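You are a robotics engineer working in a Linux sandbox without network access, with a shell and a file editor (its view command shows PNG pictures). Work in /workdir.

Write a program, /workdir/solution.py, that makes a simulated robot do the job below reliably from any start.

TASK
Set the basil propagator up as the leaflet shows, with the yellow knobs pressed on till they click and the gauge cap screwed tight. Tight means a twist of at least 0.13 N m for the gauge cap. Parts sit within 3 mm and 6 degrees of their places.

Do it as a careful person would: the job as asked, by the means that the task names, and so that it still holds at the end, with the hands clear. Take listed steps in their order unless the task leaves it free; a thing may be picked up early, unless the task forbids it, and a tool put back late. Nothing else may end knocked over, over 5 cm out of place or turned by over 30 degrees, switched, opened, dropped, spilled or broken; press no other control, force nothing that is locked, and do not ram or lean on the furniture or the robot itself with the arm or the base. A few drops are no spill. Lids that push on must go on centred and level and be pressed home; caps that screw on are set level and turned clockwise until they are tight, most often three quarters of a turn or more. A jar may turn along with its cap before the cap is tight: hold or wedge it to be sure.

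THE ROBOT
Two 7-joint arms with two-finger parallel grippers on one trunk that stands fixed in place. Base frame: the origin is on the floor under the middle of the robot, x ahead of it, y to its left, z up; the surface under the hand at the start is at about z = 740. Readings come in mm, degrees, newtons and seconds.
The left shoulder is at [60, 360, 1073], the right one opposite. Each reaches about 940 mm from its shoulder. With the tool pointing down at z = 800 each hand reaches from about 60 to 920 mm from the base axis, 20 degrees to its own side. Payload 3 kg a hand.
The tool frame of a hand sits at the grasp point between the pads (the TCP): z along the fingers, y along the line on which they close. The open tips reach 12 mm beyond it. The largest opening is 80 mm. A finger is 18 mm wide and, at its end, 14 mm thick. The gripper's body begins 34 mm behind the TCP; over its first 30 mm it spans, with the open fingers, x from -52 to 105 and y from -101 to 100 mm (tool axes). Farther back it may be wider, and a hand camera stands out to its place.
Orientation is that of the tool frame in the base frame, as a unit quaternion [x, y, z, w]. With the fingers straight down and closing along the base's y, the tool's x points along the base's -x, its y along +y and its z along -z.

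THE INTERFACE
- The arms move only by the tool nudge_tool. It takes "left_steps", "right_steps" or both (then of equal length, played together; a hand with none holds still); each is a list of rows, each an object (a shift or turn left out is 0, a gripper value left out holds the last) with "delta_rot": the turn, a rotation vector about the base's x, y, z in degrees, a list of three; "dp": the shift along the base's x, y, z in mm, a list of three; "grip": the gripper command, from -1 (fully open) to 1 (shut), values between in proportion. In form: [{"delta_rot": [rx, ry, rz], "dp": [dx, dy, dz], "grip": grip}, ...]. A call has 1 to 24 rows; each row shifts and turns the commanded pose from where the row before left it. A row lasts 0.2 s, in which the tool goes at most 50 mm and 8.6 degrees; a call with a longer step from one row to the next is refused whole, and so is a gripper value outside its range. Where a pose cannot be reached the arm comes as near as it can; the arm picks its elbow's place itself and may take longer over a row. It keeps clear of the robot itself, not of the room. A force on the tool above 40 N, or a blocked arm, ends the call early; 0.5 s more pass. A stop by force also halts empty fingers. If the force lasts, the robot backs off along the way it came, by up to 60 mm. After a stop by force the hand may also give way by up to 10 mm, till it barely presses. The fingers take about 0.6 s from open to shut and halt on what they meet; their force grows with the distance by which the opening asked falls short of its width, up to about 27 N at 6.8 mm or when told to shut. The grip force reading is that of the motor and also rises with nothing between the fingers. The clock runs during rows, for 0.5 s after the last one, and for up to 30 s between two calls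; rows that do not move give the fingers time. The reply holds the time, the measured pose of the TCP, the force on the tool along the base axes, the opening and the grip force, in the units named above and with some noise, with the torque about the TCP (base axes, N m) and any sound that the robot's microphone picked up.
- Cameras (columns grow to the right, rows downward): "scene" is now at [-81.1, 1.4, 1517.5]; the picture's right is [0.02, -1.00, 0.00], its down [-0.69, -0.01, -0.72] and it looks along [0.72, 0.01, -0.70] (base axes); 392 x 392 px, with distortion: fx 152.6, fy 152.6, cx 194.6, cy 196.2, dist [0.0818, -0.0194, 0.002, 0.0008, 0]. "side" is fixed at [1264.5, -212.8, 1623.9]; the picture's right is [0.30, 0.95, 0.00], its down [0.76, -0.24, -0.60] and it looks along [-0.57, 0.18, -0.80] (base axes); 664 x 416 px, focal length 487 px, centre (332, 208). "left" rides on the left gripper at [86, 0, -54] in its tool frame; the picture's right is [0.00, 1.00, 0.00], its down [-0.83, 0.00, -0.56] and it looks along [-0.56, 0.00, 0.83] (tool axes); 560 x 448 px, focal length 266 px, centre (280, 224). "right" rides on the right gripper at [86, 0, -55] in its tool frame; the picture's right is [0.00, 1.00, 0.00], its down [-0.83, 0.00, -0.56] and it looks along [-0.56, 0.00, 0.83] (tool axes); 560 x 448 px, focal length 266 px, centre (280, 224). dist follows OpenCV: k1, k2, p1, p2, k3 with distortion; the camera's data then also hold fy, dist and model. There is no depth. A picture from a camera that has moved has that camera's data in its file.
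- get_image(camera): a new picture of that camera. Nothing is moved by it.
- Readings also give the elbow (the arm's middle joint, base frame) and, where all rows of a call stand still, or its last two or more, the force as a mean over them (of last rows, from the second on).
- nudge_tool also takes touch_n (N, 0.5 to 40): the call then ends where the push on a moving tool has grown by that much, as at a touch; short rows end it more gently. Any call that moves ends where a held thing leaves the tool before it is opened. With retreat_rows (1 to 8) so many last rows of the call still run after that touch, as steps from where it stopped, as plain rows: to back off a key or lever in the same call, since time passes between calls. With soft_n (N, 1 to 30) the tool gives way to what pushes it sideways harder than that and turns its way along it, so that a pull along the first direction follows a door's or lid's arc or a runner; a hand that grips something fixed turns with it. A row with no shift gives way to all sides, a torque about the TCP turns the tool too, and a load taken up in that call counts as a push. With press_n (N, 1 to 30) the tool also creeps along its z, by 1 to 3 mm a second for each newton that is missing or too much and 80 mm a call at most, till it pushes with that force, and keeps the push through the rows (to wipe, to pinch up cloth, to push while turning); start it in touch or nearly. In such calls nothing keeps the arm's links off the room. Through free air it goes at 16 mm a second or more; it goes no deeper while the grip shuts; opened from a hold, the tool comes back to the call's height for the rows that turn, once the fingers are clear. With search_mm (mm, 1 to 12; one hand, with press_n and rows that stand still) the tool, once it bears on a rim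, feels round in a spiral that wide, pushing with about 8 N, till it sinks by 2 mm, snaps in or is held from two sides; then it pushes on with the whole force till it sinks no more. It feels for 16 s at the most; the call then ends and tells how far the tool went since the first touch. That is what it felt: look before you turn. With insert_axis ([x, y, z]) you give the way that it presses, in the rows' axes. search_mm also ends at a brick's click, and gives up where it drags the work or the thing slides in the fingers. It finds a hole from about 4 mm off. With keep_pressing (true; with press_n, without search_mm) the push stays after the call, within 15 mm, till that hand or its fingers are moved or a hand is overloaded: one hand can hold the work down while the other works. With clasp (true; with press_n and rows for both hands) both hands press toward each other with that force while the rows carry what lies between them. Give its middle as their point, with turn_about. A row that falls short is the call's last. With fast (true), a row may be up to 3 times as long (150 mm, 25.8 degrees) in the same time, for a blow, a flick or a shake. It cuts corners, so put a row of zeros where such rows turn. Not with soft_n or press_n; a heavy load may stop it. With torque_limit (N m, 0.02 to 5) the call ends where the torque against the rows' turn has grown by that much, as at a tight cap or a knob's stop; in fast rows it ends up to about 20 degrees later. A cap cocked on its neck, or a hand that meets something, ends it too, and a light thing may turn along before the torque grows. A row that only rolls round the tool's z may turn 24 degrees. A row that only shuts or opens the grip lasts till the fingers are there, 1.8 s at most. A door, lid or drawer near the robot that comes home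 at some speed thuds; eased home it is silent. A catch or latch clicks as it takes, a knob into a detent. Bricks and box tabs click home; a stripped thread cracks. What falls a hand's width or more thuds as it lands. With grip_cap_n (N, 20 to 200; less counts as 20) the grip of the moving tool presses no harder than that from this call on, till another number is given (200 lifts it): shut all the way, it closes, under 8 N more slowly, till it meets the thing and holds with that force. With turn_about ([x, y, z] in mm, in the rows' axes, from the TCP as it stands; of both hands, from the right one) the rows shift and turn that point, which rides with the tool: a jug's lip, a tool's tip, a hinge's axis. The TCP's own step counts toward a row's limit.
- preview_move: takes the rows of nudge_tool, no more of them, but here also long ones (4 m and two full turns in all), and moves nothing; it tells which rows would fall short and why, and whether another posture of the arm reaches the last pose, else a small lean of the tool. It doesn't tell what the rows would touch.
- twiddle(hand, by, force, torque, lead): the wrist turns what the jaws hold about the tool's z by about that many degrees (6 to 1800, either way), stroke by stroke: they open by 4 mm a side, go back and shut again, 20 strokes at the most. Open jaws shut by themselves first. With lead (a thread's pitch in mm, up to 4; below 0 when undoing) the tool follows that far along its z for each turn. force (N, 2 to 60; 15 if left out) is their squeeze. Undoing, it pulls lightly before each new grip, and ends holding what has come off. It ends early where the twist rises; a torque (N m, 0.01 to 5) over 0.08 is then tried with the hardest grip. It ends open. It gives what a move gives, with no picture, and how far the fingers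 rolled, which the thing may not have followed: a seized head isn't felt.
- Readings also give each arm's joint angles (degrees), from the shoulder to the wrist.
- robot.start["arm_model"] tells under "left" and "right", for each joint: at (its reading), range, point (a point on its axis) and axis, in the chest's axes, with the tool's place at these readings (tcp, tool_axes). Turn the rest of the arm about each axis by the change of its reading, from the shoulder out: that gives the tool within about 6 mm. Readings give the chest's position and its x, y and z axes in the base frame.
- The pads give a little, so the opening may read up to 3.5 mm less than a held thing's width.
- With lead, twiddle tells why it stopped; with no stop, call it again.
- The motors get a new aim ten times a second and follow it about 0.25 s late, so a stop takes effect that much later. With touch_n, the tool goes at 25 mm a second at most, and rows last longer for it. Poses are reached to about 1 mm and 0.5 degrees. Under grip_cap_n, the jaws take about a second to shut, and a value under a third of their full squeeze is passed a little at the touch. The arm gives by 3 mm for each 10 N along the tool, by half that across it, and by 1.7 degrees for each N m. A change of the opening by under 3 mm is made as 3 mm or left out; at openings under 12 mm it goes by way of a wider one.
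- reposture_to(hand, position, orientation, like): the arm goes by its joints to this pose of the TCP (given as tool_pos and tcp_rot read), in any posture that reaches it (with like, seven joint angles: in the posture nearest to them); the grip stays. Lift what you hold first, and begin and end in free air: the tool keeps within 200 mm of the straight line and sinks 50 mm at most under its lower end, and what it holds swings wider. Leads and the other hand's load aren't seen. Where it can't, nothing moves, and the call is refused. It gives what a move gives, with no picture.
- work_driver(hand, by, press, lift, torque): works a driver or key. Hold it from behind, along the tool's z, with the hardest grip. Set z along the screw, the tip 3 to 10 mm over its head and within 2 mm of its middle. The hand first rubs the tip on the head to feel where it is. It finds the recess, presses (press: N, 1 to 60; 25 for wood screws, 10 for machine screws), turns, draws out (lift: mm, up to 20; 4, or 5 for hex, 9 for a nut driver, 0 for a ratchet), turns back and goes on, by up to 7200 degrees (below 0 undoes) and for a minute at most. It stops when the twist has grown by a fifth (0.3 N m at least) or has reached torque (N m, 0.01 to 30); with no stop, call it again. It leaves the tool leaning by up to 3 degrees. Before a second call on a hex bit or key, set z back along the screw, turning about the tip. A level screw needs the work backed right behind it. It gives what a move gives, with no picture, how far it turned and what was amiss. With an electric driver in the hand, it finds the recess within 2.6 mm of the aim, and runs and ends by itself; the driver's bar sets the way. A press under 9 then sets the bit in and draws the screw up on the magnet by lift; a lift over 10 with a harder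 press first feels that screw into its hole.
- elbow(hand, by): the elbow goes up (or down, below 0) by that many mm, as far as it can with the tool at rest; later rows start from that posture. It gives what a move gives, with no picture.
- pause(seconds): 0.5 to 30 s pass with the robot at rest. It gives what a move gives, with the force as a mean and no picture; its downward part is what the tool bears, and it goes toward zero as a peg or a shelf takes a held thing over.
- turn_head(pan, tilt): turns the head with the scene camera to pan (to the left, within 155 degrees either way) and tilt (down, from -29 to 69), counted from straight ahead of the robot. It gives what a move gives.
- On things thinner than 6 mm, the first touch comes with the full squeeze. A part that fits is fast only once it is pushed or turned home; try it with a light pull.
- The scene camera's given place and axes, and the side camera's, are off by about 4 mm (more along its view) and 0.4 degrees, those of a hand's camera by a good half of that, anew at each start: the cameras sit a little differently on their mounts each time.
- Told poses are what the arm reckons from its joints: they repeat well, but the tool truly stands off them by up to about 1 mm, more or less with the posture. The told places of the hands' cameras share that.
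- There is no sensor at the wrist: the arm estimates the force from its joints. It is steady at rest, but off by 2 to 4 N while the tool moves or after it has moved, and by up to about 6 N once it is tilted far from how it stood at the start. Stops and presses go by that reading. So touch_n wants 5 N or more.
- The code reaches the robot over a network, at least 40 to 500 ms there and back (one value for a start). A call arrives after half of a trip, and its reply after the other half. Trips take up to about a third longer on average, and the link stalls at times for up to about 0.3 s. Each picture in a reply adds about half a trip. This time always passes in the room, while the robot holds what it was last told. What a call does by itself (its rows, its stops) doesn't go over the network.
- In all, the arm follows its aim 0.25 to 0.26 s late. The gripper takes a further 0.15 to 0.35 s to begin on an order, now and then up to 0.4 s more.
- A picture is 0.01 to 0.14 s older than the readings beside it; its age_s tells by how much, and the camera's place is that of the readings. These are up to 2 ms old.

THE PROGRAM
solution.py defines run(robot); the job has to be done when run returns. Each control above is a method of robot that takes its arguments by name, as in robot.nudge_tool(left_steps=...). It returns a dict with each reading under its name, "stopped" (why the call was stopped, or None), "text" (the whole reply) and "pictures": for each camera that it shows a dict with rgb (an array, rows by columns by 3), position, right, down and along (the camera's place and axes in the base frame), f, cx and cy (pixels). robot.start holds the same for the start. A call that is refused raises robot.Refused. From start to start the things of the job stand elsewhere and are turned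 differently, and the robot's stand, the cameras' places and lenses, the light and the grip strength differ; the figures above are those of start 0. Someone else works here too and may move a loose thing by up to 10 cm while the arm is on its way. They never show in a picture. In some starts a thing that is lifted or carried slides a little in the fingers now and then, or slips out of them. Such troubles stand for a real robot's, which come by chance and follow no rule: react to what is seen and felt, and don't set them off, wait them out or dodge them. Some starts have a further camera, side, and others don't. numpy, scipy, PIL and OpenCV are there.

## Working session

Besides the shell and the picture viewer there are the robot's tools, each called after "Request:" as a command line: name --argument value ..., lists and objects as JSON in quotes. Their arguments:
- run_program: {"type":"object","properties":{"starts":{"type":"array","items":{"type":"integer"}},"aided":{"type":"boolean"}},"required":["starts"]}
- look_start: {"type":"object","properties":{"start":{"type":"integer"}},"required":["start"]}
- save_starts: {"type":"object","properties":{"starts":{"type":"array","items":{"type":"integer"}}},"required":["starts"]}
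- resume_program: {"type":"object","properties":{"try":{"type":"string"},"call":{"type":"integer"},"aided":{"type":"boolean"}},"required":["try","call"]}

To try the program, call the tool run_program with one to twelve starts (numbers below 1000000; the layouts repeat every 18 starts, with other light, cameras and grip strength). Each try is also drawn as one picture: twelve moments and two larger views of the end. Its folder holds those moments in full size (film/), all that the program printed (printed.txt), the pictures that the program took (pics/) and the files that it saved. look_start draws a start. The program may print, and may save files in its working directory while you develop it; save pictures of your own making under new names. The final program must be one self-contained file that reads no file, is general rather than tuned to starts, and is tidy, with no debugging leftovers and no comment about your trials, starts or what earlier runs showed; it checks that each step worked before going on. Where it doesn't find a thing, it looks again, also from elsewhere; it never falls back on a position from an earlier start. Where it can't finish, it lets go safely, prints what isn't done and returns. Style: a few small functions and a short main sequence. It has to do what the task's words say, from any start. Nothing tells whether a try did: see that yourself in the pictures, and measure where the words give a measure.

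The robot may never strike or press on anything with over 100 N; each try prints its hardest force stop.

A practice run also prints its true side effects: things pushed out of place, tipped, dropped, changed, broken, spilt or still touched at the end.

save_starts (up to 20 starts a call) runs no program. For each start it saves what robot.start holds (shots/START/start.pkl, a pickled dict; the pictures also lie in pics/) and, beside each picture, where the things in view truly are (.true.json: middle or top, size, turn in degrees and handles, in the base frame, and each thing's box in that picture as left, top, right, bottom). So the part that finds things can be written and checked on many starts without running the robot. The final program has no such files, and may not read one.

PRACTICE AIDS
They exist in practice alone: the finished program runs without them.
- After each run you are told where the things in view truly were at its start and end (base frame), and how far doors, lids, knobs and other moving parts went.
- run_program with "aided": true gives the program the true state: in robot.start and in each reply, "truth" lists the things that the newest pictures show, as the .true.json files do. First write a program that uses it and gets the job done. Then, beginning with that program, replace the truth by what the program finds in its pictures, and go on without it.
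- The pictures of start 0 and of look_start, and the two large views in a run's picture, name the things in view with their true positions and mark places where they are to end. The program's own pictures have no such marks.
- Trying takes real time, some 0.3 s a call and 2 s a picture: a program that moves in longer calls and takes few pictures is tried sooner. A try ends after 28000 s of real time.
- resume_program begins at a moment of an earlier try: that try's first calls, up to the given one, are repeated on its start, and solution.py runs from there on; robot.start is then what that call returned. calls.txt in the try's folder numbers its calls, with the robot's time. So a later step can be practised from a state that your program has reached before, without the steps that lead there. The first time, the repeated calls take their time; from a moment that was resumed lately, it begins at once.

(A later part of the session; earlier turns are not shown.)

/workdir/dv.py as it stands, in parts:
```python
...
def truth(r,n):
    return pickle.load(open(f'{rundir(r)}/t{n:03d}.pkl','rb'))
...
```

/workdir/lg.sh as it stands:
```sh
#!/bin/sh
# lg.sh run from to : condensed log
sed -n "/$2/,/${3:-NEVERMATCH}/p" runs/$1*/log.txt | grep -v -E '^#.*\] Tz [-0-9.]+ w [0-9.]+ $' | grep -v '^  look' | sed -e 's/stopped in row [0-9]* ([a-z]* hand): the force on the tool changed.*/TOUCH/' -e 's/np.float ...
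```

```bash
cd /workdir; cat x/e3.py; ./lg.sh 016_start205 '#1 ' 'INSTALL float' 200 | head -150
```

```text
def _run(robot):
    job = Job(robot); left, right = job.left, job.right
    job.deck = pose_at(632.3, -93.6, 800, 90)
    for lim in (0.05, 0.1, 0.15, 0.2, 0.1, 0.15):
        left.run([{'delta_rot': [0, 0, 1]}] * 8)
        left.run([{'delta_rot': [0, 0, -1]}] * 24, torque_limit=lim)
    order = lambda part: sorted(SEATS[part], key=lambda o: -apart(job.seat(o), right.shoulder))
    job.fitted = [(p, o) for p in (KNOB, FLOAT, CAP, POT) for o in SEATS[p]] + [(SEEDLING, o) for o in order(SEEDLING)[:3]]
    right.go(right.tcp + 40 * UP)
    job.deck = calibrate(right, job.deck, job.on_deck())
    take_stock(job, right)
    install(job, right, SEEDLING, order(SEEDLING)[3])
    for offset in order(DOME):
        install(job, right, DOME, offset)
    circle_over(right, job.deck, 160, (0, -80))
    right.retire()
 detect deck v[1] [([669.0, 290.0, 744.0, 90.0], 0.79), ([669.0, 356.0, 744.0, 90.0], 0.39), ([704.0, 253.0, 744.0, -0.0], 0.29), ([669.0, 211.0, 744.0, 90.0], 0.28), ([630.0, 253.0, 744.0, 1.0], 0.2)
 fit deck v[3, 4, 5] -> [669.8 290.4 744. 89.9 0. 0. ] d [0.9 0.8 0. 0.1 0. 0. ] m 1.00 [0.95, -0.33, 5.06, -0.06, 0.05, 0.03]
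 fit deck v[3, 4, 5] -> [669.8 290.4 744. 89.9 0. 0. ] d [ 0. 0. 0. -0. 0. 0.] m 1.00 [0.97, -0.33, 5.06, -0.06, 0.04, 0.04]
 detect knob v[1, 2] [([791.0, 260.0, 744.0, 0.0], 1.0), ([791.0, 201.0, 744.0, 0.0], 1.0), ([882.0, 406.0, 744.0, 0.0], 0.97), ([908.0, 293.0, 744.0, 0.0], 0.86), ([859.0, 239.0, 744.0, 0.0], 0.31), 
 detect float v[1, 2] [([849.0, 340.0, 747.0, 0.0], 0.81), ([868.0, 344.0, 747.0, 0.0], 0.5), ([741.0, 240.0, 747.0, 0.0], 0.19), ([741.0, 276.0, 747.0, 0.0], 0.15), ([718.0, 206.0, 747.0, 0.0], 0.09)
 detect gauge cap v[1, 2] [([850.0, 240.0, 744.0, 0.0], 0.91), ([779.0, 235.0, 744.0, 0.0], 0.14), ([763.0, 200.0, 744.0, 0.0], 0.12), ([907.0, 375.0, 744.0, 0.0], 0.12), ([910.0, 332.0, 744.0, 0.0], 
 detect pot v[6, 7] [([618.0, -201.0, 744.0, 0.0], 0.95), ([695.0, -207.0, 744.0, 0.0], 0.91), ([851.0, -220.0, 744.0, 0.0], 0.86), ([773.0, -214.0, 744.0, 0.0], 0.84), ([849.0, -302.0, 744.0, 0.0], 0
 detect seedling v[6, 7] [([845.0, -301.0, 744.0, 0.0], 0.89), ([767.0, -295.0, 744.0, 0.0], 0.87), ([689.0, -289.0, 744.0, 0.0], 0.87), ([611.0, -283.0, 744.0, 0.0], 0.84), ([692.0, -210.0, 744.0, 0.
 detect dome v[6, 7] [([605.0, -367.0, 744.0, 0.0], 0.95), ([683.0, -374.0, 744.0, 0.0], 0.92), ([760.0, -380.0, 744.0, 0.0], 0.82), ([838.0, -386.0, 744.0, 0.0], 0.77), ([684.0, -222.0, 744.0, 0.0], 
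 detect tank v[6, 8] [([712.0, 17.0, 740.0, 4.0], 0.94), ([674.0, 48.0, 740.0, 94.0], 0.48), ([745.0, 54.0, 740.0, 94.0], 0.42), ([777.0, 22.0, 740.0, 4.0], 0.37), ([709.0, 51.0, 740.0, 4.0], 0.3)]
 fit tank v[9] -> [712.7 16.4 740. 4.4 0. 0. ] d [ 0.8 -0.8 0. 0.2 0. 0. ] m 0.96 
 fit tank v[10, 11] -> [644.5 5.6 740. 90. 0. 0. ] d [-1.2 3.2 0.] m 0.92 
 fit deck v[12] -> [669.1 291.2 744. 89.7 0. 0. ] d [-0.7 0.9 0. -0.2 0. 0. ] m 1.00 
 fit deck v[13] -> [669.4 290.4 743.7 89.7 0.1 -0.1] d [ 0.3 -0.9 -0.3 -0. 0.1 -0.1] m 0.97 
 fit deck v[14] -> [644.9 4.5 830.2 89.7 -0.3 -0.3] d [-0.3 -0.1 0.3 0. -0. 0.1] m 0.97 
seat [-0.1 -0.2 -0.1]
 fit deck v[15] -> [644.7 5.6 800. 90.2 0.1 -0. ] d [ 0.2 0.1 -0. 0.2 0.1 -0. ] m 0.93 
INSTALL knob (-103, -68, 5)
FETCH knob [ 0. -12.3 -35. 13.8] [791.2 200.6 744. ]
 fit knob v[16] -> [791.1 201.3 744.] d [-0. 0.7 0.] m 1.00 
 fit knob v[16, 17] -> [791.1 200.7 743.1] d [-0.1 -0.6 -0.9] m 1.00 
held [ 0.2 -0. 15.7] 17.2 26.1 short -0.11805564879023223
 fit knob v[18] -> [790.9 200.2 743.2 -12.3 1.4 -0.5] d [-0.2 -0.9 0. 0. 1.4 -0.5] m 1.00 
 fit knob v[20] -> [712.2 -97.8 827.5 -34.9 1.2 -0.8] d [-0.5 -0.8 0.2 0. 1.1 -0.8] m 1.00 
in hand [-0.1 -1. -0.2] [ 1.1 -0.8] 1.0
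 fit deck v[19, 20] -> [643.6 4.7 797.2 91. 0. -0. ] d [-1.1 -0.9 -2.8 0.7 0. 0. ] m 0.83 
 fit stud v[19, 20] -> [714.2 -98.5 802.2] d [ 0.9 -1.4 0.] m 0.82 
#93 144.3 l n7  [714.2, -98.7, 822.3] F [-1.4, 0.9, -0.8] Tz 0.16 w 17.2 TOUCH
short [-0. -0.1 4.5]
#96 148.6 l n12 {'press_n': 30, 'insert_axis': [0, 0, -1]} [717.1, -100.2, 818.0] F [-5.8, 4.2, 29.8] Tz 0.33 w 17.6 heard: snap
 fit deck v[22] -> [643.4 2.1 795.8 91.9 0. -0. ] d [-0.2 -2.6 -1.4 1. 0. 0. ] m 0.88 
 fit knob v[22] -> [ 715. -100.6 803.9] d [ 0.2 -2. 3.1] m 0.99 
INSTALL knob (103, -68, 5)
FETCH knob [ 0. 22.2 -21.3 10.4] [791.3 260.3 744. ]
 fit knob v[23] -> [791.2 261.3 744.] d [-0.1 1. 0.] m 1.00 
 fit knob v[23, 24] -> [791.4 260.9 743.1] d [ 0.3 -0.4 -0.9] m 1.00 
held [-0.1 -0. 15.1] 16.8 25.8 short -0.4352003865313918
 fit knob v[25] -> [791.7 259.9 742.8 22.2 1.3 -0.2] d [ 0.1 -0.6 -0.3 0. 1.3 -0.2] m 1.00 
 fit knob v[27] -> [706.7 106. 824. -21.6 0.5 -0.2] d [-0.1 -0.6 0.1 0. 0.5 0. ] m 0.90 
in hand [-0.1 -0.6 -0.1] [0.5 0. ] 0.9
 fit deck v[26, 27] -> [644.9 3.5 799.9 90.3 0. -0. ] d [ 1.5 1.4 4.1 -1.7 0. 0. ] m 0.98 
 fit stud v[26, 27] -> [712. 106.9 804.9] d [-0.5 0.1 0.] m 0.70 
#129 191.1 l n7  [712.2, 107.1, 821.8] F [-0.2, -0.2, -0.3] Tz 0.17 w 16.8 TOUCH
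short [0.4 0.2 1.9]
#132 195.4 l n12 {'press_n': 30, 'insert_axis': [0, 0, -1]} [714.9, 106.5, 818.1] F [-4.0, 3.8, 25.4] Tz 0.18 w 17.2 heard: snap
 fit deck v[29] -> [644.9 3.7 799.8 90.2 0. -0. ] d [ 0. 0.2 -0.1 -0. 0. 0. ] m 0.98 
 fit knob v[29] -> [714.3 106. 804.3] d [ 1.8 -0.9 -0.5] m 1.00 
INSTALL knob (-103, 68, 5)
FETCH float [ 0. -1.5 3. 50. ] [849.3 339.9 747. ]
 fit float v[30] -> [849.6 340.9 747.] d [0.3 1. 0.] m 0.80 
 fit float v[30, 31] -> [849.6 340.6 746.5] d [-0. -0.3 -0.5] m 0.80 
held [ 0.1 0. 99. ] 10.9 26.6 short -0.3037947684865685
 fit float v[32] -> [849. 341.3 745.1 -1.5 1. 1.3] d [-0.6 1.1 -1.4 0. 1. 1.3] m 0.73 
FETCH knob [ 12. 3.2 -41.6 17. ] [881.6 406. 744. ]
 fit knob v[33] -> [881.4 406.9 744.] d [-0.2 1. 0.] m 1.00 
 fit knob v[33, 34] -> [881.4 406.9 744.] d [ 0. -0. -0.] m 0.36 
held [ 4. 0. 19.7] 0.0 20.4 short 3.116063050500429
LOST the knob slipped out of the fingers
 detect knob v[37, 38] [([808.0, 419.0, 744.0, 0.0], 1.0), ([910.0, 294.0, 744.0, 0.0], 0.62), ([864.0, 291.0, 744.0, 0.0], 0.26), ([859.0, 235.0, 744.0, 0.0], 0.26), ([695.0, 466.0, 744.0, 0.0], 0.24
 detect float v[37, 38] [([631.0, 395.0, 747.0, 0.0], 0.9), ([642.0, 407.0, 747.0, 0.0], 0.4), ([797.0, 277.0, 747.0, 0.0], 0.12), ([791.0, 408.0, 747.0, 0.0], 0.08), ([828.0, 296.0, 747.0, 0.0], 0.07
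 detect gauge cap v[37, 38] [([862.0, 263.0, 744.0, 0.0], 0.9), ([927.0, 268.0, 744.0, 0.0], 0.12), ([827.0, 398.0, 744.0, 0.0], 0.09), ([680.0, 417.0, 744.0, 0.0], 0.09), ([767.0, 411.0, 744.0, 0.0],
INSTALL knob (-103, 68, 5)
FETCH knob [ 0. 4.5 -41.6 26.9] [808.4 419.2 744. ]
 fit knob v[39] -> [808.4 419.6 744.] d [0. 0.4 0.] m 1.00 
 fit knob v[39, 40] -> [808.4 419.5 743.4] d [-0. -0.1 -0.6] m 1.00 
held [ 0.4 -0. 15.5] 17.2 25.7 short 1.127990788014472
 fit knob v[41] -> [808.3 418.5 743.2 4.5 0.9 -0.6] d [-0.1 -0.5 -0.2 0. 0.9 -0.6] m 1.00 
 fit knob v[43] -> [576.6 -99.8 828.4 -41.7 1.8 0.1] d [-0.3 -0.8 0.4 0. 1.9 -0.2] m 0.97 
in hand [-0.3 -0.8 -0.4] [ 1.9 -0.2] 0.97
 fit deck v[42, 43] -> [644.9 3.5 800.1 90.2 0. -0. ] d [-0.1 -0.2 0.3] m 0.95 
 fit stud v[42, 43] -> [577.1 -99. 805.1] d [-0.2 0.9 0.] m 0.76 
#211 308.9 l n7  [577.4, -99.1, 822.2] F [-0.5, 1.6, 0.5] Tz 0.18 w 17.2 TOUCH
short [0.1 0. 1.5]
#214 313.4 l n12 {'press_n': 30, 'insert_axis': [0, 0, -1]} [578.5, -100.0, 818.0] F [-6.6, 7.7, 29.0] Tz 0.23 w 17.6 heard: snap
 fit deck v[45] -> [644.8 3.2 800.2 90.3 0. -0. ] d [-0. -0.3 0.] m 0.98 
 fit knob v[45] -> [ 578.3 -100.8 804.5] d [ 1. -0.7 -0.7] m 1.00 
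INSTALL knob (103, 68, 5)
FETCH gauge cap [ 6. -6.9 -9.9 23.5] [862.2 263.1 744. ]
 fit gauge cap v[46] -> [862.3 263.4 744.] d [0.1 0.3 0.] m 0.92 
 fit gauge cap v[46, 47] -> [862.3 263.4 744.] d [ 0. -0. -0.] m 0.90 
held [ 4.6 0. 47.6] 27.7 26.3 short -0.05540798370327593
 fit gauge cap v[48] -> [861.8 262.8 743.9 -6.9 0.1 -0.5] d [-0.5 -0.9 -0.1 0. 0.1 -0.5] m 0.86 
FETCH knob [ 23. -4.4 -26.2 9.7] [909.9 294.1 744. ]
 fit knob v[49] -> [913.2 296. 744.] d [3.3 1.8 0.] m 0.82 
 fit knob v[49, 50] -> [914.8 293.8 739.2] d [ 1.6 -2.2 -4.8] m 0.67 
#252 371.0 l n5  [912.2, 294.0, 765.4] F [-0.6, 0.3, -0.1] Tz 0.03 w 26.5 TOUCH
held [ 7.8 0. 25.3] 0.0 20.4 short 8.10399238363641
LOST the knob slipped out of the fingers
 detect knob v[53, 54] [([921.0, 291.0, 744.0, 0.0], 0.91), ([634.0, 258.0, 744.0, 0.0], 0.46), ([651.0, 287.0, 744.0, 0.0], 0.26), ([659.0, 241.0, 744.0, 0.0], 0.25), ([696.0, 466.0, 744.0, 0.0], 0.2
 detect float v[53, 54] [([631.0, 394.0, 747.0, 0.0], 0.89), ([643.0, 408.0, 747.0, 0.0], 0.44), ([894.0, 287.0, 747.0, 0.0], 0.08), ([835.0, 294.0, 747.0, 0.0], 0.05), ([804.0, 274.0, 747.0, 0.0], 0.
 detect gauge cap v[53, 54] [([631.0, 259.0, 744.0, 0.0], 0.92), ([669.0, 266.0, 744.0, 0.0], 0.13), ([924.0, 318.0, 744.0, 0.0], 0.08), ([876.0, 274.0, 744.0, 0.0], 0.08), ([682.0, 420.0, 744.0, 0.0]
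INSTALL knob (103, 68, 5)
FETCH knob [ 28. -4.6 -26.2 5.1] [920.6 290.7 744. ]
 fit knob v[55] -> [923.3 292.3 744.] d [2.7 1.5 0.] m 0.97 
 fit knob v[55, 56] -> [924.8 290.5 739.3] d [ 1.6 -1.7 -4.7] m 0.83 
held [ 5.7 -0. 17.8] 17.2 26.3 short 0.079092073822153
 fit knob v[57] -> [925. 291.1 739. -4.6 -0.5 0.1] d [ 0. 0. -0.3 0. -0.5 0.1] m 0.35 
 fit knob v[59] -> [576.2 105.6 827.7 -26. 2.2 3.3] d [-0. -0.5 -0.6 0. 2. 3.2] m 0.53 
in hand [ 0.1 -0.5 0.6] [2. 3.2] 0.53
 fit deck v[58, 59] -> [643.9 3.4 800.1 90.2 0. -0. ] d [-0.9 0.2 -0. -0.1 0. 0. ] m 0.91 
 fit stud v[58, 59] -> [575.4 106.4 805.1] d [-0.1 0.3 0.] m 0.61 
#297 430.4 l n7  [573.1, 107.8, 825.6] F [0.4, -0.6, -0.2] Tz 0.08 w 17.2 TOUCH
short [0.6 0. 2.1]
#300 434.8 l n12 {'press_n': 30, 'insert_axis': [0, 0, -1]} [574.1, 107.5, 820.9] F [-3.6, 2.2, 28.4] Tz 0.38 w 16.8 heard: snap
 fit deck v[61] -> [643.2 3.4 800.2 90.5 0. -0. ] d [-0.8 0. 0.1 0.3 0. 0. ] m 0.93 
 fit knob v[61] -> [577.1 104.8 804.8] d [ 2.8 -1.1 -0.5] m 1.00 
INSTALL float (0, 0, -56)
```

```bash
cd /workdir; python3 dv.py 016_start205 3 1 32 33 34 35 36 37; grep -n -A12 'look 33 ' runs/016_start205/log.txt | cut -c1-220; python3 - <<'E'
from dv import *
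for n in (31,32,33,34,35,36,37):
    t=truth('016_start205',n)
    print(n,[(x.get('name'),x.get('middle') or x.get('top')) for x in (t if isinstance(t,list) else t.get('things',t)) if any(k in x.get('name','') for k in ('knob','tray','holder'))])
E
```

```text
180:  look 33 left tcp [847.3 403.8 909.8] yaw -87 lean 0 w 26.9
181-  fit knob v[33] -> [881.4 406.9 744.    0.    0.    0. ] d [-0.2  1.   0.   0.   0.   0. ] m 1.00 
182-#164 244.5 nudge l n20  [879.9, 407.2, 910.2] F [0.0, 0.0, -1.7] Tz 0.12 w 26.9 
183-#165 246.1 nudge l n5  [880.3, 406.0, 803.7] F [0.2, 0.1, -1.0] Tz -0.02 w 26.9 
184-  look 34 left tcp [880.2 406.1 803.8] yaw 3 lean 12 w 26.9
185-  fit knob v[33, 34] -> [881.4 406.9 744.    0.    0.    0. ] d [ 0. -0. -0.  0.  0.  0.] m 0.36 
186-#168 248.9 nudge l n4  [880.6, 407.0, 778.9] F [-0.6, 0.3, -0.7] Tz 0.3 w 26.9 
187-#169 250.4 nudge l n4 {'touch_n': 6} [880.4, 407.2, 764.2] F [-3.1, 0.2, 2.8] Tz 0.15 w 26.5 
188-#170 251.2 nudge l n1  [880.4, 407.2, 764.2] F [-2.9, 0.0, 2.9] Tz 0.15 w 26.5 
189-#171 252.8 nudge l n1  [881.2, 407.9, 764.1] F [-1.2, 1.7, 2.1] Tz 0.05 w 0.0 
190-held [ 4.   0.  19.7] 0.0 20.4 short 3.116063050500429
191-LOST the knob slipped out of the fingers
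192-#173 255.6 nudge l n1  [880.6, 406.5, 763.9] F [-2.3, -1.4, 3.0] Tz 0.28 w 79.6 
31 [('locking knob', None)]
32 [('locking knob', None)]
33 [('locking knob', None)]
34 [('locking knob', None)]
35 [('locking knob', None)]
36 [('locking knob', None)]
37 [('locking knob', None)]
```

View /workdir/v/m.png

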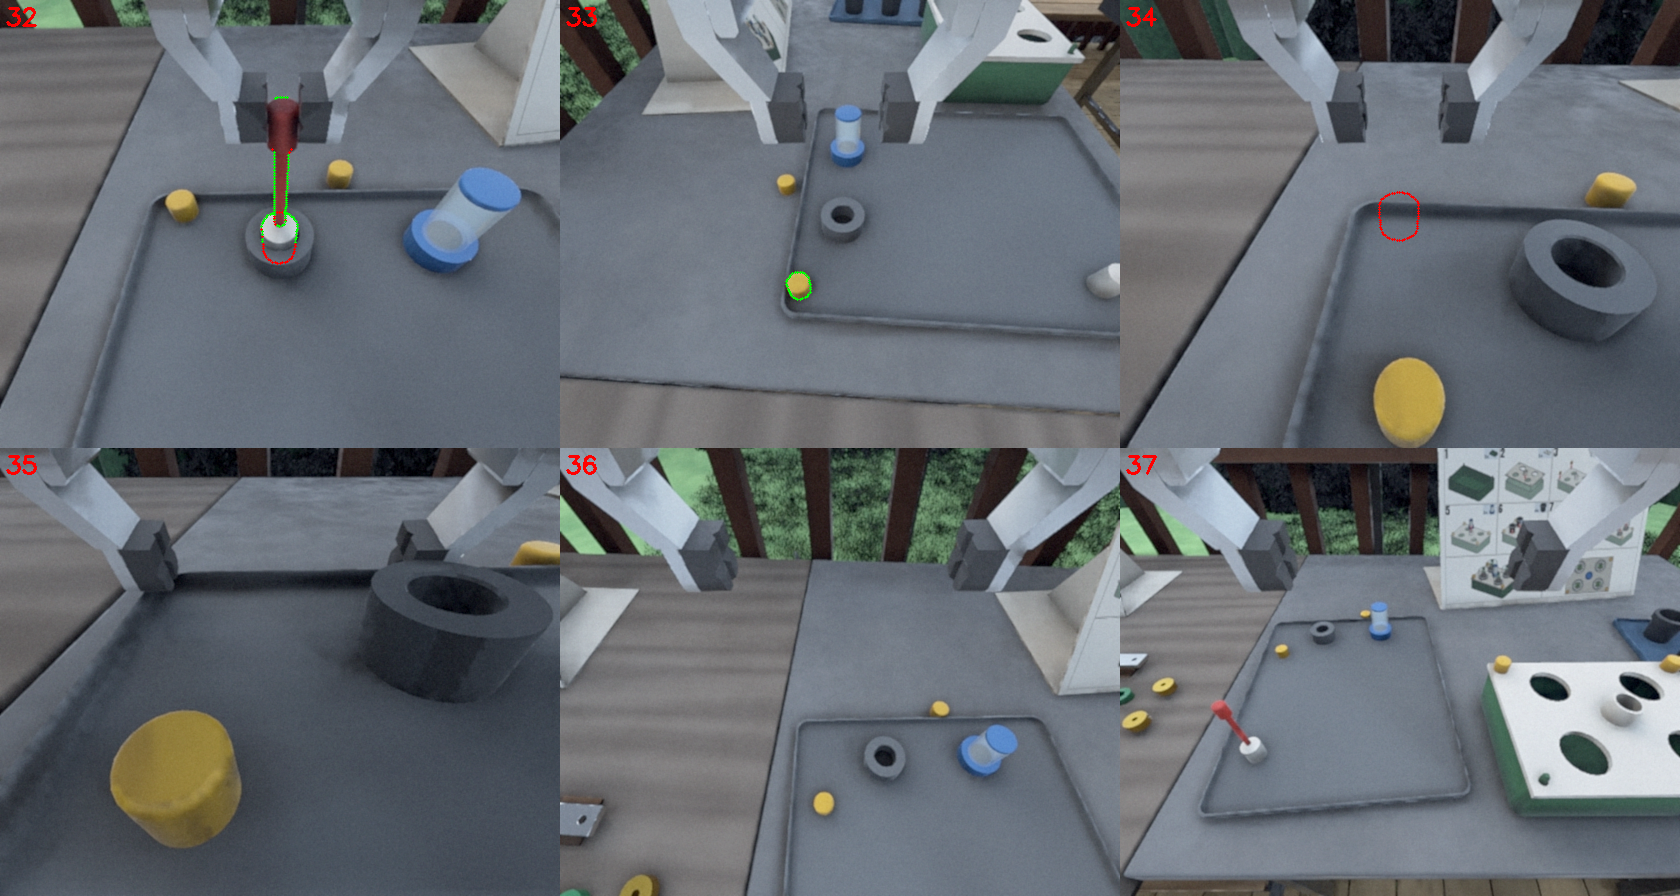

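```bash
cd /workdir; for r in 016_start203 016_start205 016_start210 016_start212; do echo == $r; sed -n '/INSTALL seedling/,/INSTALL dome/p' runs/$r/log.txt | grep -B2 -A0 '^held' | cut -c1-250 | sed -e 's/stopped in row//' ; done | grep -v '^--' | head -80; cat runs/016_start203/printed.txt | tail -5
```

```text
== 016_start203
== 016_start205
#550 840.2 nudge r n9 {'touch_n': 6} [613.5, -282.9, 795.7] F [1.2, 1.5, 1.4] Tz -0.04 w 42.9 
#551 841.7 nudge r n1  [613.6, -282.9, 795.6] F [1.5, 1.6, 1.4] Tz -0.04 w 22.2  1 (right hand): the held thing left the tool; the commanded pose is now the measured one
held [-0.   0.  53.1] 22.2 15.6 short 0.15351762405987301
#582 884.8 nudge r n9 {'touch_n': 6} [691.9, -290.1, 796.6] F [2.1, -2.5, 2.2] Tz 0.05 w 43.3 
#583 886.6 nudge r n1  [692.0, -290.1, 796.9] F [2.2, -2.5, 2.0] Tz 0.05 w 26.9  1 (right hand): the held thing left the tool; the commanded pose is now the measured one
held [ 0.5 -0.  53.1] 26.9 5.3 short -0.19618904984406527
#614 930.1 nudge r n9 {'touch_n': 6} [769.0, -295.2, 796.4] F [1.6, 1.3, 1.2] Tz 0.13 w 42.9 
#615 931.5 nudge r n1  [769.1, -295.2, 796.4] F [1.9, 1.5, 1.1] Tz 0.13 w 25.7 
held [-0.1 -0.  52.9] 25.7 23.1 short -0.06870908295547906
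#653 979.8 nudge r n8 {'touch_n': 6} [847.4, -302.4, 797.1] F [1.2, 2.0, 0.9] Tz 0.0 w 42.9 
#654 981.2 nudge r n1  [847.5, -302.5, 797.5] F [1.2, 2.0, 1.0] Tz 0.01 w 25.0 
held [ 0.3 -0.  53.6] 25.0 20.8 short 0.15395913678207762
== 016_start210
#501 778.6 nudge r n8 {'touch_n': 6} [618.0, -339.6, 797.5] F [-2.3, -1.0, 0.7] Tz -0.04 w 43.4 
#502 780.0 nudge r n1  [618.0, -339.2, 797.7] F [-2.0, -0.8, 0.4] Tz -0.07 w 25.2  1 (right hand): the held thing left the tool; the commanded pose is now the measured one
held [ 0.3 -0.  53.1] 25.2 9.3 short -0.05397269833997598
#532 823.4 nudge r n8 {'touch_n': 6} [695.7, -342.2, 797.5] F [-1.4, -2.0, -3.4] Tz 0.02 w 43.2 
#533 825.0 nudge r n1  [696.0, -342.3, 797.7] F [-0.9, -2.8, -2.5] Tz -0.09 w 20.9  1 (right hand): the held thing left the tool; the commanded pose is now the measured one
held [ 0.3  0.  53.4] 20.9 17.3 short 0.17249402655068025
#563 868.4 nudge r n9 {'touch_n': 6} [773.8, -344.8, 797.4] F [-2.1, -1.2, -2.5] Tz -0.05 w 43.0 
#564 869.9 nudge r n1  [773.9, -344.8, 797.4] F [-2.2, -1.1, -2.7] Tz -0.06 w 25.2  1 (right hand): the held thing left the tool; the commanded pose is now the measured one
held [ 0.1 -0.  53. ] 25.2 9.6 short 0.02262314798463194
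#598 916.6 nudge r n8 {'touch_n': 6} [852.0, -347.4, 797.1] F [-2.6, -1.0, -1.4] Tz -0.07 w 43.0 
#599 918.2 nudge r n1  [852.1, -347.2, 797.4] F [-2.5, -0.7, -1.6] Tz -0.1 w 20.6  1 (right hand): the held thing left the tool; the commanded pose is now the measured one
held [ 0.7 -0.  52.9] 20.6 16.0 short -0.3576137159374184
== 016_start212
#443 651.4 nudge r n9 {'touch_n': 6} [677.7, -346.6, 797.0] F [-1.1, -1.6, 1.5] Tz -0.05 w 43.2 
#444 653.5 nudge r n1  [677.7, -346.5, 797.1] F [-1.0, -1.3, 1.5] Tz -0.05 w 21.2  1 (right hand): the held thing left the tool; the commanded pose is now the measured one
held [ 0.1  0.  53.1] 21.2 16.8 short 0.03322024622059416
#473 696.6 nudge r n9 {'touch_n': 6} [599.6, -344.0, 797.0] F [0.2, -0.4, 2.3] Tz 0.12 w 43.2 
#474 698.0 nudge r n1  [599.7, -344.1, 797.3] F [0.2, -0.6, 2.9] Tz 0.14 w 25.6  1 (right hand): the held thing left the tool; the commanded pose is now the measured one
held [ 0.3 -0.  53.1] 25.6 3.7 short -0.17491568262641977
#503 740.0 nudge r n9 {'touch_n': 6} [755.8, -348.5, 797.1] F [-0.2, -1.2, -0.2] Tz 0.14 w 43.2 
#504 741.6 nudge r n1  [756.0, -348.5, 796.0] F [-0.3, -0.4, 0.3] Tz 0.15 w 21.2  1 (right hand): the held thing left the tool; the commanded pose is now the measured one
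held [ 0.4  0.  52. ] 21.2 17.4 short 0.08202844689139965
#534 785.4 nudge r n8 {'touch_n': 6} [833.4, -350.2, 797.8] F [0.8, -1.6, 0.4] Tz 0.08 w 43.2 
#535 786.8 nudge r n1  [833.4, -350.3, 798.0] F [0.6, -1.9, 0.2] Tz 0.1 w 21.6  1 (right hand): the held thing left the tool; the commanded pose is now the measured one
held [-0.3 -0.  54. ] 21.6 18.2 short 0.7826673035729073
LOST 666.2 the pot slipped out of the fingers [680.   16.1 841.4]
CRASH <run_path>.Trouble: the pot does not go into its place
```

```bash
cd /workdir; for r in 013_start9 014_start9 015_start9; do echo == $r; sed -n '/INSTALL seedling/,/INSTALL dome/p' runs/$r/log.txt | grep -E -B1 '^held|^in hand|LOST' | grep -v '  fit' | cut -c1-250 ; done | grep -v '^--' | head -60; grep -n -i -E "squeeze=|SEEDLING = " runs/01[345]*/solution.py | cut -c1-220; cat tp.py
```

```text
== 013_start9
== 014_start9
#267 736.7 nudge r n1  [620.9, -390.4, 797.4] F [-0.1, 2.3, 1.9] Tz 0.18 w 29.9 
held [ 0.2  0.  51.4] 29.9 2.5 short -0.3158414889202277
in hand [ 0.1 -0.6 -0.5] [ 0.9 -0.2] 0.61
#300 780.4 nudge r n1  [853.9, -404.6, 798.7] F [-1.5, 1.8, 1.8] Tz 0.12 w 30.3 
held [ 5.  -0.  52.5] 30.3 1.6 short 0.4008583396953327
in hand [-0.4  0.4 -1.2] [-0.4 -1. ] 0.7
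#331 822.3 nudge r n1  [698.7, -395.5, 797.6] F [-1.6, 2.6, 1.6] Tz 0.16 w 29.9 
held [ 0.1 -0.  51.6] 29.9 2.1 short 0.006315713183084881
in hand [-0.   0.1 -0.8] [ 0.2 -1.4] 0.68
#363 866.9 nudge r n1  [776.2, -400.0, 797.8] F [-1.3, 1.0, 0.3] Tz 0.15 w 29.9 
held [ 0.1  0.  51.8] 29.9 2.4 short 0.27527861085673067
== 015_start9
#40 924.2 nudge r n1  [776.9, -399.7, 798.0] F [-1.3, -0.4, -0.1] Tz 0.16 w 27.5 
held [ 0.2 -0.  53.7] 27.5 4.5 short 0.6675357986370045
in hand [ 0.1  0.4 -0.7] [-0.1 -1.6] 0.66
runs/013_start9/solution.py:119:                   Piece('dark', [ring(18.8, 0), ring(20, 33.7)])], [(0, 0, 25.5, 45)], 34.5, 51, squeeze=4)
runs/013_start9/solution.py:121:SEEDLING = Part('seedling', [Piece('brown', [ring(15.5, 0), ring(17.1, 48.5)])], [(0, 0, 17, 73)], 39.5, 34, squeeze=4.5)
runs/014_start9/solution.py:123:                   Piece('dark', [ring(18.8, 0), ring(20, 33.7)])], [(0, 0, 25.5, 45)], 34.5, 51, squeeze=3)
runs/014_start9/solution.py:125:SEEDLING = Part('seedling', [Piece('brown', [ring(15.5, 0), ring(17.1, 48.5)])], [(0, 0, 17, 73)], 39.5, 34, squeeze=4.5)
runs/015_start9/solution.py:123:                   Piece('dark', [ring(18.8, 0), ring(20, 33.7)])], [(0, 0, 25.5, 45)], 34.5, 51, squeeze=6)
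runs/015_start9/solution.py:125:SEEDLING = Part('seedling', [Piece('brown', [ring(15.5, 2), ring(17.1, 50.3)])], [(0, 0, 17, 73)], 41, 34, squeeze=8)
from tv import *
import os,core
class Fake:
    start=pickle.load(open('shots/0/start.pkl','rb'))
L=Hand(Fake,'left');R=Hand(Fake,'right')
D=pickle.load(open('v/lay.pkl','rb'))
core.log=lambda *a:None
for l in range(18):
    kn,fl,cap=D[l]
    T=truth(l); d=[t for t in T if 'deck' in t['name']][0]; dk=d['centre']; pt=min([t['centre'] for t in T if 'pot' in t['name']])
    job=Job(Fake); job.deck=pose_at(min(dk[0]-22,pt[0]+28),dk[1]-288,800,90)
    job.spots = [pose_at(dk[0] + x, dk[1] + y, TRAY) for x in (-40, 30) for y in (-30, 35, 100)]
    job.fixed=[Thing(HOLDER,fl),Thing(TRAY_RIM,pose_at(*dk[:2],744,d['yaw']+90))]
    job.loose=[Thing(KNOB,k) for k in kn]+[Thing(FLOAT,fl),Thing(CAP,cap)]
    out=[]; H=[]
    def pick(job,hand,t,P):
        part=t.part; job.loose.remove(t); H.append(part)
        rim=clearance(grasp_point(part,t.pose,P.pick_yaw,P.lean),tool_axes(P.pick_yaw,P.lean),part.width+9,obstacle_points(job.fixed[1:],t.pose),0)
        out.append(f'{part.name[0]} l{P.lean} y{P.pick_yaw:.0f}/{P.place_yaw:.0f} g{P.gap:.0f}'+(f' RIM{rim:.0f}' if rim<3 else '')); return True
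    def put_down(job,hand):
        sp=free_spot(job,hand); out[-1]+=f' PARK{(sp[:2]-dk[:2]).astype(int)}'; job.loose.append(Thing(H[-1],sp))
    core.pick=pick; core.put_down=put_down; t0=time.time()
    for part in (KNOB,FLOAT,CAP):
        for o in sorted(SEATS[part], key=lambda o: -apart(job.seat(o), L.shoulder)):
            fetch(job,L,part,job.seat(o)); job.fitted.append((part,o))
    print(l,' | '.join(out),f'{time.time()-t0:.0f}s')
```

```bash
cd /workdir; ls runs/016_start210 | grep -v -E '^[tv][0-9]+.pkl'; sed -n '/INSTALL seedling/,/INSTALL dome/p' runs/016_start210/log.txt | grep -E -A1 '^held|^in hand|^short' | cut -c1-150 | grep -v '^--' | head -40; python3 - <<'E'
from dv import *
t=truth('016_start210',120)
for x in t:
    if 'seed' in x['name'] or 'basil' in x['name']: print(x)
E
```

```text
calls.txt
film
film.png
fits.pkl
log.txt
pics
printed.txt
solution.py
held [ 0.3 -0.  53.1] 25.2 9.3 short -0.05397269833997598
  look 106 right tcp [ 618.  -339.2  797.7] yaw 2 lean 0 w 25.2
in hand [ 0.1  0.3 -1.3] [-1.  -1.4] 0.69
  fit deck v[107, 108] -> [637.5 -40.7 800.7  90.1   0.    0. ] d [ 0.2 -0.2  0.5  0.   0.   0. ] m 1.00 
short [-0.7  0.  -0.6]
  look 109 right tcp [677.3  12.6 830.3] yaw 11 lean 0 w 25.2
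held [ 0.3  0.  53.4] 20.9 17.3 short 0.17249402655068025
  look 113 right tcp [ 696.1 -342.3  797.8] yaw 2 lean 0 w 26.6
in hand [-0.1 -0.1 -1.4] [0.8 0.2] 0.08
  fit deck v[114, 115] -> [637.6 -40.8 800.4  90.    0.    0. ] d [ 0.3  0.  -0.3 -0.1  0.   0. ] m 1.00 
short [ 0.3 -0.4 -0.3]
  look 116 right tcp [678.4 -93.8 830.6] yaw -17 lean 0 w 25.9
held [ 0.1 -0.  53. ] 25.2 9.6 short 0.02262314798463194
  look 120 right tcp [ 773.9 -344.8  797.4] yaw 1 lean 0 w 25.0
in hand [ 0. -1. -1.] [ 0.3 -1. ] 0.56
  fit deck v[121, 122] -> [637.5 -40.8 800.4  90.    0.    0. ] d [-0.2  0.   0.   0.   0.   0. ] m 1.00 
short [ 0.7  0.4 -0.6]
  look 123 right tcp [597.9  12.3 829.9] yaw 85 lean 0 w 25.0
held [ 0.7 -0.  52.9] 20.6 16.0 short -0.3576137159374184
  look 127 right tcp [ 852.1 -347.3  797.4] yaw 1 lean 0 w 26.4
in hand [ 0.  -0.   7.5] [ 1.4 -1.2] 0.15
  fit deck v[128, 129] -> [637.3 -40.6 800.1  90.    0.    0. ] d [-0.3  0.1 -0.4 -0.   0.   0. ] m 0.99 
short [ 0.1  0.2 -0.4]
  look 130 right tcp [597.3 -93.3 829.7] yaw 6 lean 0 w 25.4
{'name': 'seedling pot', 'centre': [677.0, 12.0, 794.0], 'size': [51.0, 51.0, 45.0], 'yaw': -31.0, 'tilt': 0, 'foot_top_z': [772.0, 817.0]}
{'name': 'basil seedling', 'centre': [676.0, 11.0, 811.0], 'size': [34.0, 34.0, 73.0], 'yaw': -172.0, 'tilt': 0, 'foot_top_z': [775.0, 848.0]}
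{'name': 'seedling pot', 'centre': [597.0, 12.0, 794.0], 'size': [51.0, 51.0, 45.0], 'yaw': -65.0, 'tilt': 0, 'foot_top_z': [772.0, 817.0]}
{'name': 'basil seedling', 'centre': [696.0, -343.0, 780.0], 'size': [34.0, 34.0, 73.0], 'yaw': -146.0, 'tilt': 0, 'foot_top_z': [744.0, 817.0]}
{'name': 'seedling pot', 'centre': [677.0, -94.0, 794.0], 'size': [51.0, 51.0, 45.0], 'yaw': -118.0, 'tilt': 0, 'foot_top_z': [772.0, 817.0]}
{'name': 'basil seedling', 'centre': [773.0, -345.0, 781.0], 'size': [34.0, 34.0, 73.0], 'yaw': -111.0, 'tilt': 1, 'foot_top_z': [744.0, 818.0]}
{'name': 'seedling pot', 'centre': [597.0, -94.0, 794.0], 'size': [51.0, 51.0, 45.0], 'yaw': -69.0, 'tilt': 0, 'foot_top_z': [772.0, 817.0]}
{'name': 'basil seedling', 'centre': [851.0, -348.0, 780.0], 'size': [34.0, 34.0, 73.0], 'yaw': -77.0, 'tilt': 0, 'foot_top_z': [744.0, 817.0]}
```

```bash
cd /workdir; ./lg.sh 016_start203 'INSTALL gauge' 'NEVER' 220 | sed -n '14,100p' | grep -v '^#.*press_n' | head -70; python3 dv.py 016_start203 3 1 65 66 67 74 76 77 78 79 83
```

```text
 fit gauge cap v[59] -> [626.5 223.7 744.3 -13.5 -0.2 -0.6] d [-0.5 -0.5 0.4 0. -0.2 -0.6] m 0.88 
#289 450.8 l n6 [626.4, 224.3, 938.6] F [-1.8, 1.0, -1.1] Tz -0.19 w 27.4 stops so far: 1, the hardest at 40 N
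#290 453.6 l n11 [638.2, -33.2, 938.2] F [-1.2, 0.5, -1.6] Tz -0.19 w 27.4 stops so far: 1, the hardest at 40 N
#291 454.5 l n1 [638.6, -33.3, 938.7] F [-2.2, 1.0, -0.7] Tz -0.18 w 27.4 stops so far: 1, the hardest at 40 N
#294 457.5 l n4 [638.1, -33.6, 900.4] F [-2.5, 0.2, 0.3] Tz -0.1 w 27.4 stops so far: 1, the hardest at 40 N
 fit gauge cap v[61] -> [637.7 -34. 853.5 -34.5 -0.4 -0.5] d [-0.6 -0.5 0.2 0. -0.3 -0.6] m 0.83 
in hand [ 0.3 -0.8 -0.2] [-0.3 -0.6] 0.83
 fit deck v[60, 61] -> [638.6 -33.3 799.9 89.8 0. -0. ] d [ 0.1 -0.1 -0.2 -0. 0. 0. ] m 0.92 
#297 460.1 l n2 [638.8, -32.7, 891.1] F [-1.2, 0.5, -0.1] Tz -0.11 w 27.4 stops so far: 1, the hardest at 40 N
#298 461.0 l n1 [638.7, -32.8, 891.6] F [-1.2, 1.4, -0.1] Tz -0.15 w 27.4 stops so far: 1, the hardest at 40 N
#299 463.7 l n10  [638.9, -34.1, 870.5] F [-2.2, 1.6, 5.0] Tz 0.01 w 26.5 stops so far: 1, the hardest at 40 N
short [ 0.4 -0.8 1.2]
#302 467.2 l n1 [639.0, -34.1, 870.5] F [-0.7, -0.6, -0.7] Tz 0.02 w 35.4 stops so far: 1, the hardest at 40 N
#303 468.6 l n4 [638.9, -34.1, 912.8] F [-1.5, 0.5, -0.7] Tz -0.3 w 35.4 stops so far: 1, the hardest at 40 N
#304 470.7 l n7 [638.4, -33.4, 913.0] F [-1.9, -0.2, 0.0] Tz -0.21 w 35.4 stops so far: 1, the hardest at 40 N
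 fit deck v[63] -> [639.1 -34.7 800.2 89.7 0. -0. ] d [ 0.5 -1.4 0.3 -0.1 0. 0. ] m 0.94 
#307 474.3 l n7 [638.8, -34.7, 868.3] F [-2.0, -0.3, -0.5] Tz -0.02 w 35.4 stops so far: 1, the hardest at 40 N
#310 538.1 twidd l n0 {'by': 1080, 'force': 15, 'torque': 0.08, 'lead': 3} [639.3, -32.0, 862.1] F [-0.8, -0.6, 0.1] Tz -0.25 w 43.0 stops so far: 1, the hardest at 40 N|fingers rolled: 666.0|strokes: 6|stopped: the twis
stops so far: 1, the hardest at 40 N|fingers rolled: 666.0|strokes: 6|stopped: the twist at the wrist rose to the torque asked for
#311 543.4 l n23 [638.5, -34.5, 862.3] F [-1.1, 0.3, -1.2] Tz -0.26 w 43.0 stops so far: 1, the hardest at 40 N
 fit deck v[65] -> [638.2 -33.3 800.2 89.6 0. -0. ] d [-0.9 1.4 -0. -0. 0. 0. ] m 0.97 
#314 545.7 l n1 [638.6, -33.5, 863.7] F [-1.8, 0.0, 0.1] Tz -0.23 w 43.0 stops so far: 1, the hardest at 40 N
#315 547.5 l n1 [638.6, -33.6, 863.7] F [-1.5, 0.4, 0.3] Tz -0.24 w 28.1 stops so far: 1, the hardest at 40 N
twist stopped in row 11 (left hand): the torque grew by the amount asked; the commanded pose is now the measured one -12.865843530388752
#318 554.6 l n1 [640.2, -34.2, 863.3] F [-1.8, -0.5, -0.7] Tz -0.17 w 38.0 stops so far: 1, the hardest at 40 N
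#319 555.9 l n3 [637.9, -33.2, 863.0] F [-1.2, -0.3, 0.2] Tz -0.14 w 38.0 stops so far: 1, the hardest at 40 N
 fit deck v[66] -> [639.6 -34.3 800.3 89.8 0. -0. ] d [ 1.4 -1. 0.1 0.2 0. 0. ] m 0.98 
#322 558.5 l n1 [639.7, -35.0, 862.9] F [-1.5, 0.1, -0.6] Tz -0.2 w 38.0 stops so far: 1, the hardest at 40 N
#323 559.3 l n1 [639.8, -35.0, 863.1] F [-1.5, 0.2, -0.7] Tz -0.2 w 38.0 stops so far: 1, the hardest at 40 N
#324 560.2 l n1 [639.9, -33.8, 863.3] F [-1.1, 0.1, -0.9] Tz -0.21 w 38.0 stops so far: 1, the hardest at 40 N
#325 561.0 l n1 [639.9, -33.9, 863.3] F [-1.0, 0.2, -0.9] Tz -0.21 w 38.0 stops so far: 1, the hardest at 40 N
#326 562.1 l n1 [639.5, -33.9, 862.8] F [-1.0, 0.4, 0.2] Tz -0.2 w 27.8 stops so far: 1, the hardest at 40 N
twist stopped in row 3 (left hand): the torque grew by the amount asked; the commanded pose is now the measured one -2.436514664281745
#329 566.3 l n1 [640.2, -34.7, 862.6] F [-2.1, 1.0, -0.1] Tz -0.29 w 37.7 stops so far: 1, the hardest at 40 N
#330 567.8 l n4 [640.6, -34.5, 907.9] F [-2.4, -0.2, -0.4] Tz -0.26 w 37.7 stops so far: 1, the hardest at 40 N
 fit deck v[67] -> [640. -34.5 800.2 89.5 0. -0. ] d [ 0.4 -0.2 -0. -0.3 0. 0. ] m 0.97 
 fit gauge cap v[67] -> [639.7 -34.5 815.9] d [-0.3 -0. -6.4] m 0.86 
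#333 574.0 l n20 [469.9, 420.2, 980.0] F [-1.3, -0.5, -1.1] Tz -0.27 w 37.7 stops so far: 1, the hardest at 40 N
#334 578.0 r n17 [639.6, -33.4, 924.1] F [-1.9, -2.8, -1.6] Tz 0.2 w 29.9 stops so far: 1, the hardest at 40 N
#337 583.2 r n15 [639.9, -35.0, 925.3] F [-2.3, 1.0, 0.1] Tz 0.15 w 29.9 stops so far: 1, the hardest at 40 N
#340 588.4 r n15 [640.1, -34.2, 925.1] F [-1.4, -1.7, 0.7] Tz 0.02 w 29.9 stops so far: 1, the hardest at 40 N
 fit deck v[68, 69, 70] -> [639.5 -36.6 800. 89.8 0. 0. ] d [-0.5 -2.1 0. 0.3 0. 0. ] m 0.90 [-0.92, 0.52, 3.56, 0.33, -0.04, 0.05]
 fit deck v[68, 69, 70] -> [639.5 -36.6 800. 89.8 0. 0. ] d [-0. -0. 0. -0. 0. 0.] m 0.92 [-0.86, 0.39, 3.58, 0.3, -0.07, 0.09]
#343 594.3 r n18 [573.6, -250.4, 1002.1] F [-3.1, -1.8, -0.2] Tz 0.05 w 29.9 stops so far: 1, the hardest at 40 N
#346 597.9 r n7 [654.4, -379.6, 961.1] F [-1.9, -1.2, -1.6] Tz 0.15 w 29.9 stops so far: 1, the hardest at 40 N
 detect pot v[71, 72] [([610.0, -274.0, 744.0, 0.0], 0.86), ([688.0, -268.0, 744.0, 0.0], 0.85), ([844.0, -256.0, 744.0, 0.0], 0.78), ([766.0, -262.0, 744.0, 0.0], 0.78), ([855.0, -336.0, 744.0, 0.0], 0.31), ([776.0, -34
 detect seedling v[71, 72] [([617.0, -356.0, 744.0, 0.0], 0.91), ([695.0, -350.0, 744.0, 0.0], 0.87), ([773.0, -344.0, 744.0, 0.0], 0.87), ([851.0, -338.0, 744.0, 0.0], 0.8), ([685.0, -269.0, 744.0, 0.0], 0.59), ([762.0,
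 detect dome v[71, 72] [([702.0, -435.0, 744.0, 0.0], 0.96), ([624.0, -440.0, 744.0, 0.0], 0.94), ([780.0, -429.0, 744.0, 0.0], 0.83), ([857.0, -422.0, 744.0, 0.0], 0.74), ([931.0, -307.0, 744.0, 0.0], 0.28), ([928.0, -2
INSTALL pot (53, -41, -28)
FETCH pot [ 0. 47.6 21.2 11.5] [ 843.6 -256. 744. ]
#349 602.9 r n1 [654.3, -379.5, 961.2] F [-1.6, -1.5, -1.6] Tz 0.15 w 60.0 stops so far: 1, the hardest at 40 N
#350 608.5 r n24 [823.6, -268.5, 915.5] F [-0.4, -3.7, 2.2] Tz 0.01 w 60.0 stops so far: 1, the hardest at 40 N
#351 610.4 r n6 [841.7, -256.4, 910.4] F [1.0, -4.0, -1.2] Tz 0.16 w 60.0 stops so far: 1, the hardest at 40 N
 fit pot v[73] -> [ 844.6 -255.8 744.] d [1.1 0.1 0.] m 0.82 
#354 616.6 r n20 [844.7, -256.8, 910.8] F [-1.7, -2.2, 0.2] Tz 0.03 w 60.0 stops so far: 1, the hardest at 40 N
#355 618.1 r n4 [844.2, -255.4, 833.0] F [-2.4, -3.7, 0.2] Tz 0.12 w 60.0 stops so far: 1, the hardest at 40 N
 fit pot v[73, 74] -> [ 843.8 -255.6 743.] d [-0.8 0.2 -1.] m 0.75 
#358 621.2 r n4 [843.8, -255.5, 809.2] F [-2.0, -1.1, 1.4] Tz 0.15 w 60.0 stops so far: 1, the hardest at 40 N
#359 622.9 r n4  [843.5, -254.9, 788.9] F [-2.8, -2.9, 0.1] Tz 0.22 w 60.0 stops so far: 1, the hardest at 40 N
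#360 624.1 r n1 [843.6, -255.4, 789.3] F [-2.3, -2.4, -0.5] Tz 0.15 w 47.8 stops so far: 1, the hardest at 40 N
held [ 0.2 0. 46.3] 47.8 16.1 short -0.6286828752906786
 fit pot v[75] -> [ 842.5 -256.4 744.1 47.6 0.2 -0.3] d [-1. -1.3 1.1 0. 0.2 -0.3] m 0.74 
#363 627.7 r n7 [844.2, -255.4, 941.4] F [-1.0, -2.2, 1.3] Tz -0.09 w 47.4 stops so far: 1, the hardest at 40 N
#364 631.0 r n13 [680.4, 16.2, 940.8] F [0.8, -2.4, 0.2] Tz -0.08 w 47.4 stops so far: 1, the hardest at 40 N
#365 632.0 r n2 [680.6, 16.2, 901.9] F [-1.4, -1.7, 0.7] Tz -0.01 w 47.4 stops so far: 1, the hardest at 40 N
#366 632.9 r n1 [680.8, 15.9, 900.8] F [-1.6, -2.3, 0.7] Tz 0.14 w 47.4 stops so far: 1, the hardest at 40 N
#369 635.9 r n4 [680.8, 17.4, 863.8] F [-1.8, -2.6, 3.0] Tz 0.28 w 47.4 stops so far: 1, the hardest at 40 N
 fit pot v[77] -> [678.2 16.5 817.7 21.7 0.4 -1. ] d [-2.2 -0.8 0.6 0. 0.8 -1.4] m 0.30 
in hand [ 2.3 0.1 -0.6] [ 0.8 -1.4] 0.3
 fit deck v[76, 77] -> [639.7 -37. 797.6 90.1 0. 0. ] d [ 0.3 -0.4 -2.4 0.3 0. 0. ] m 0.68 
```

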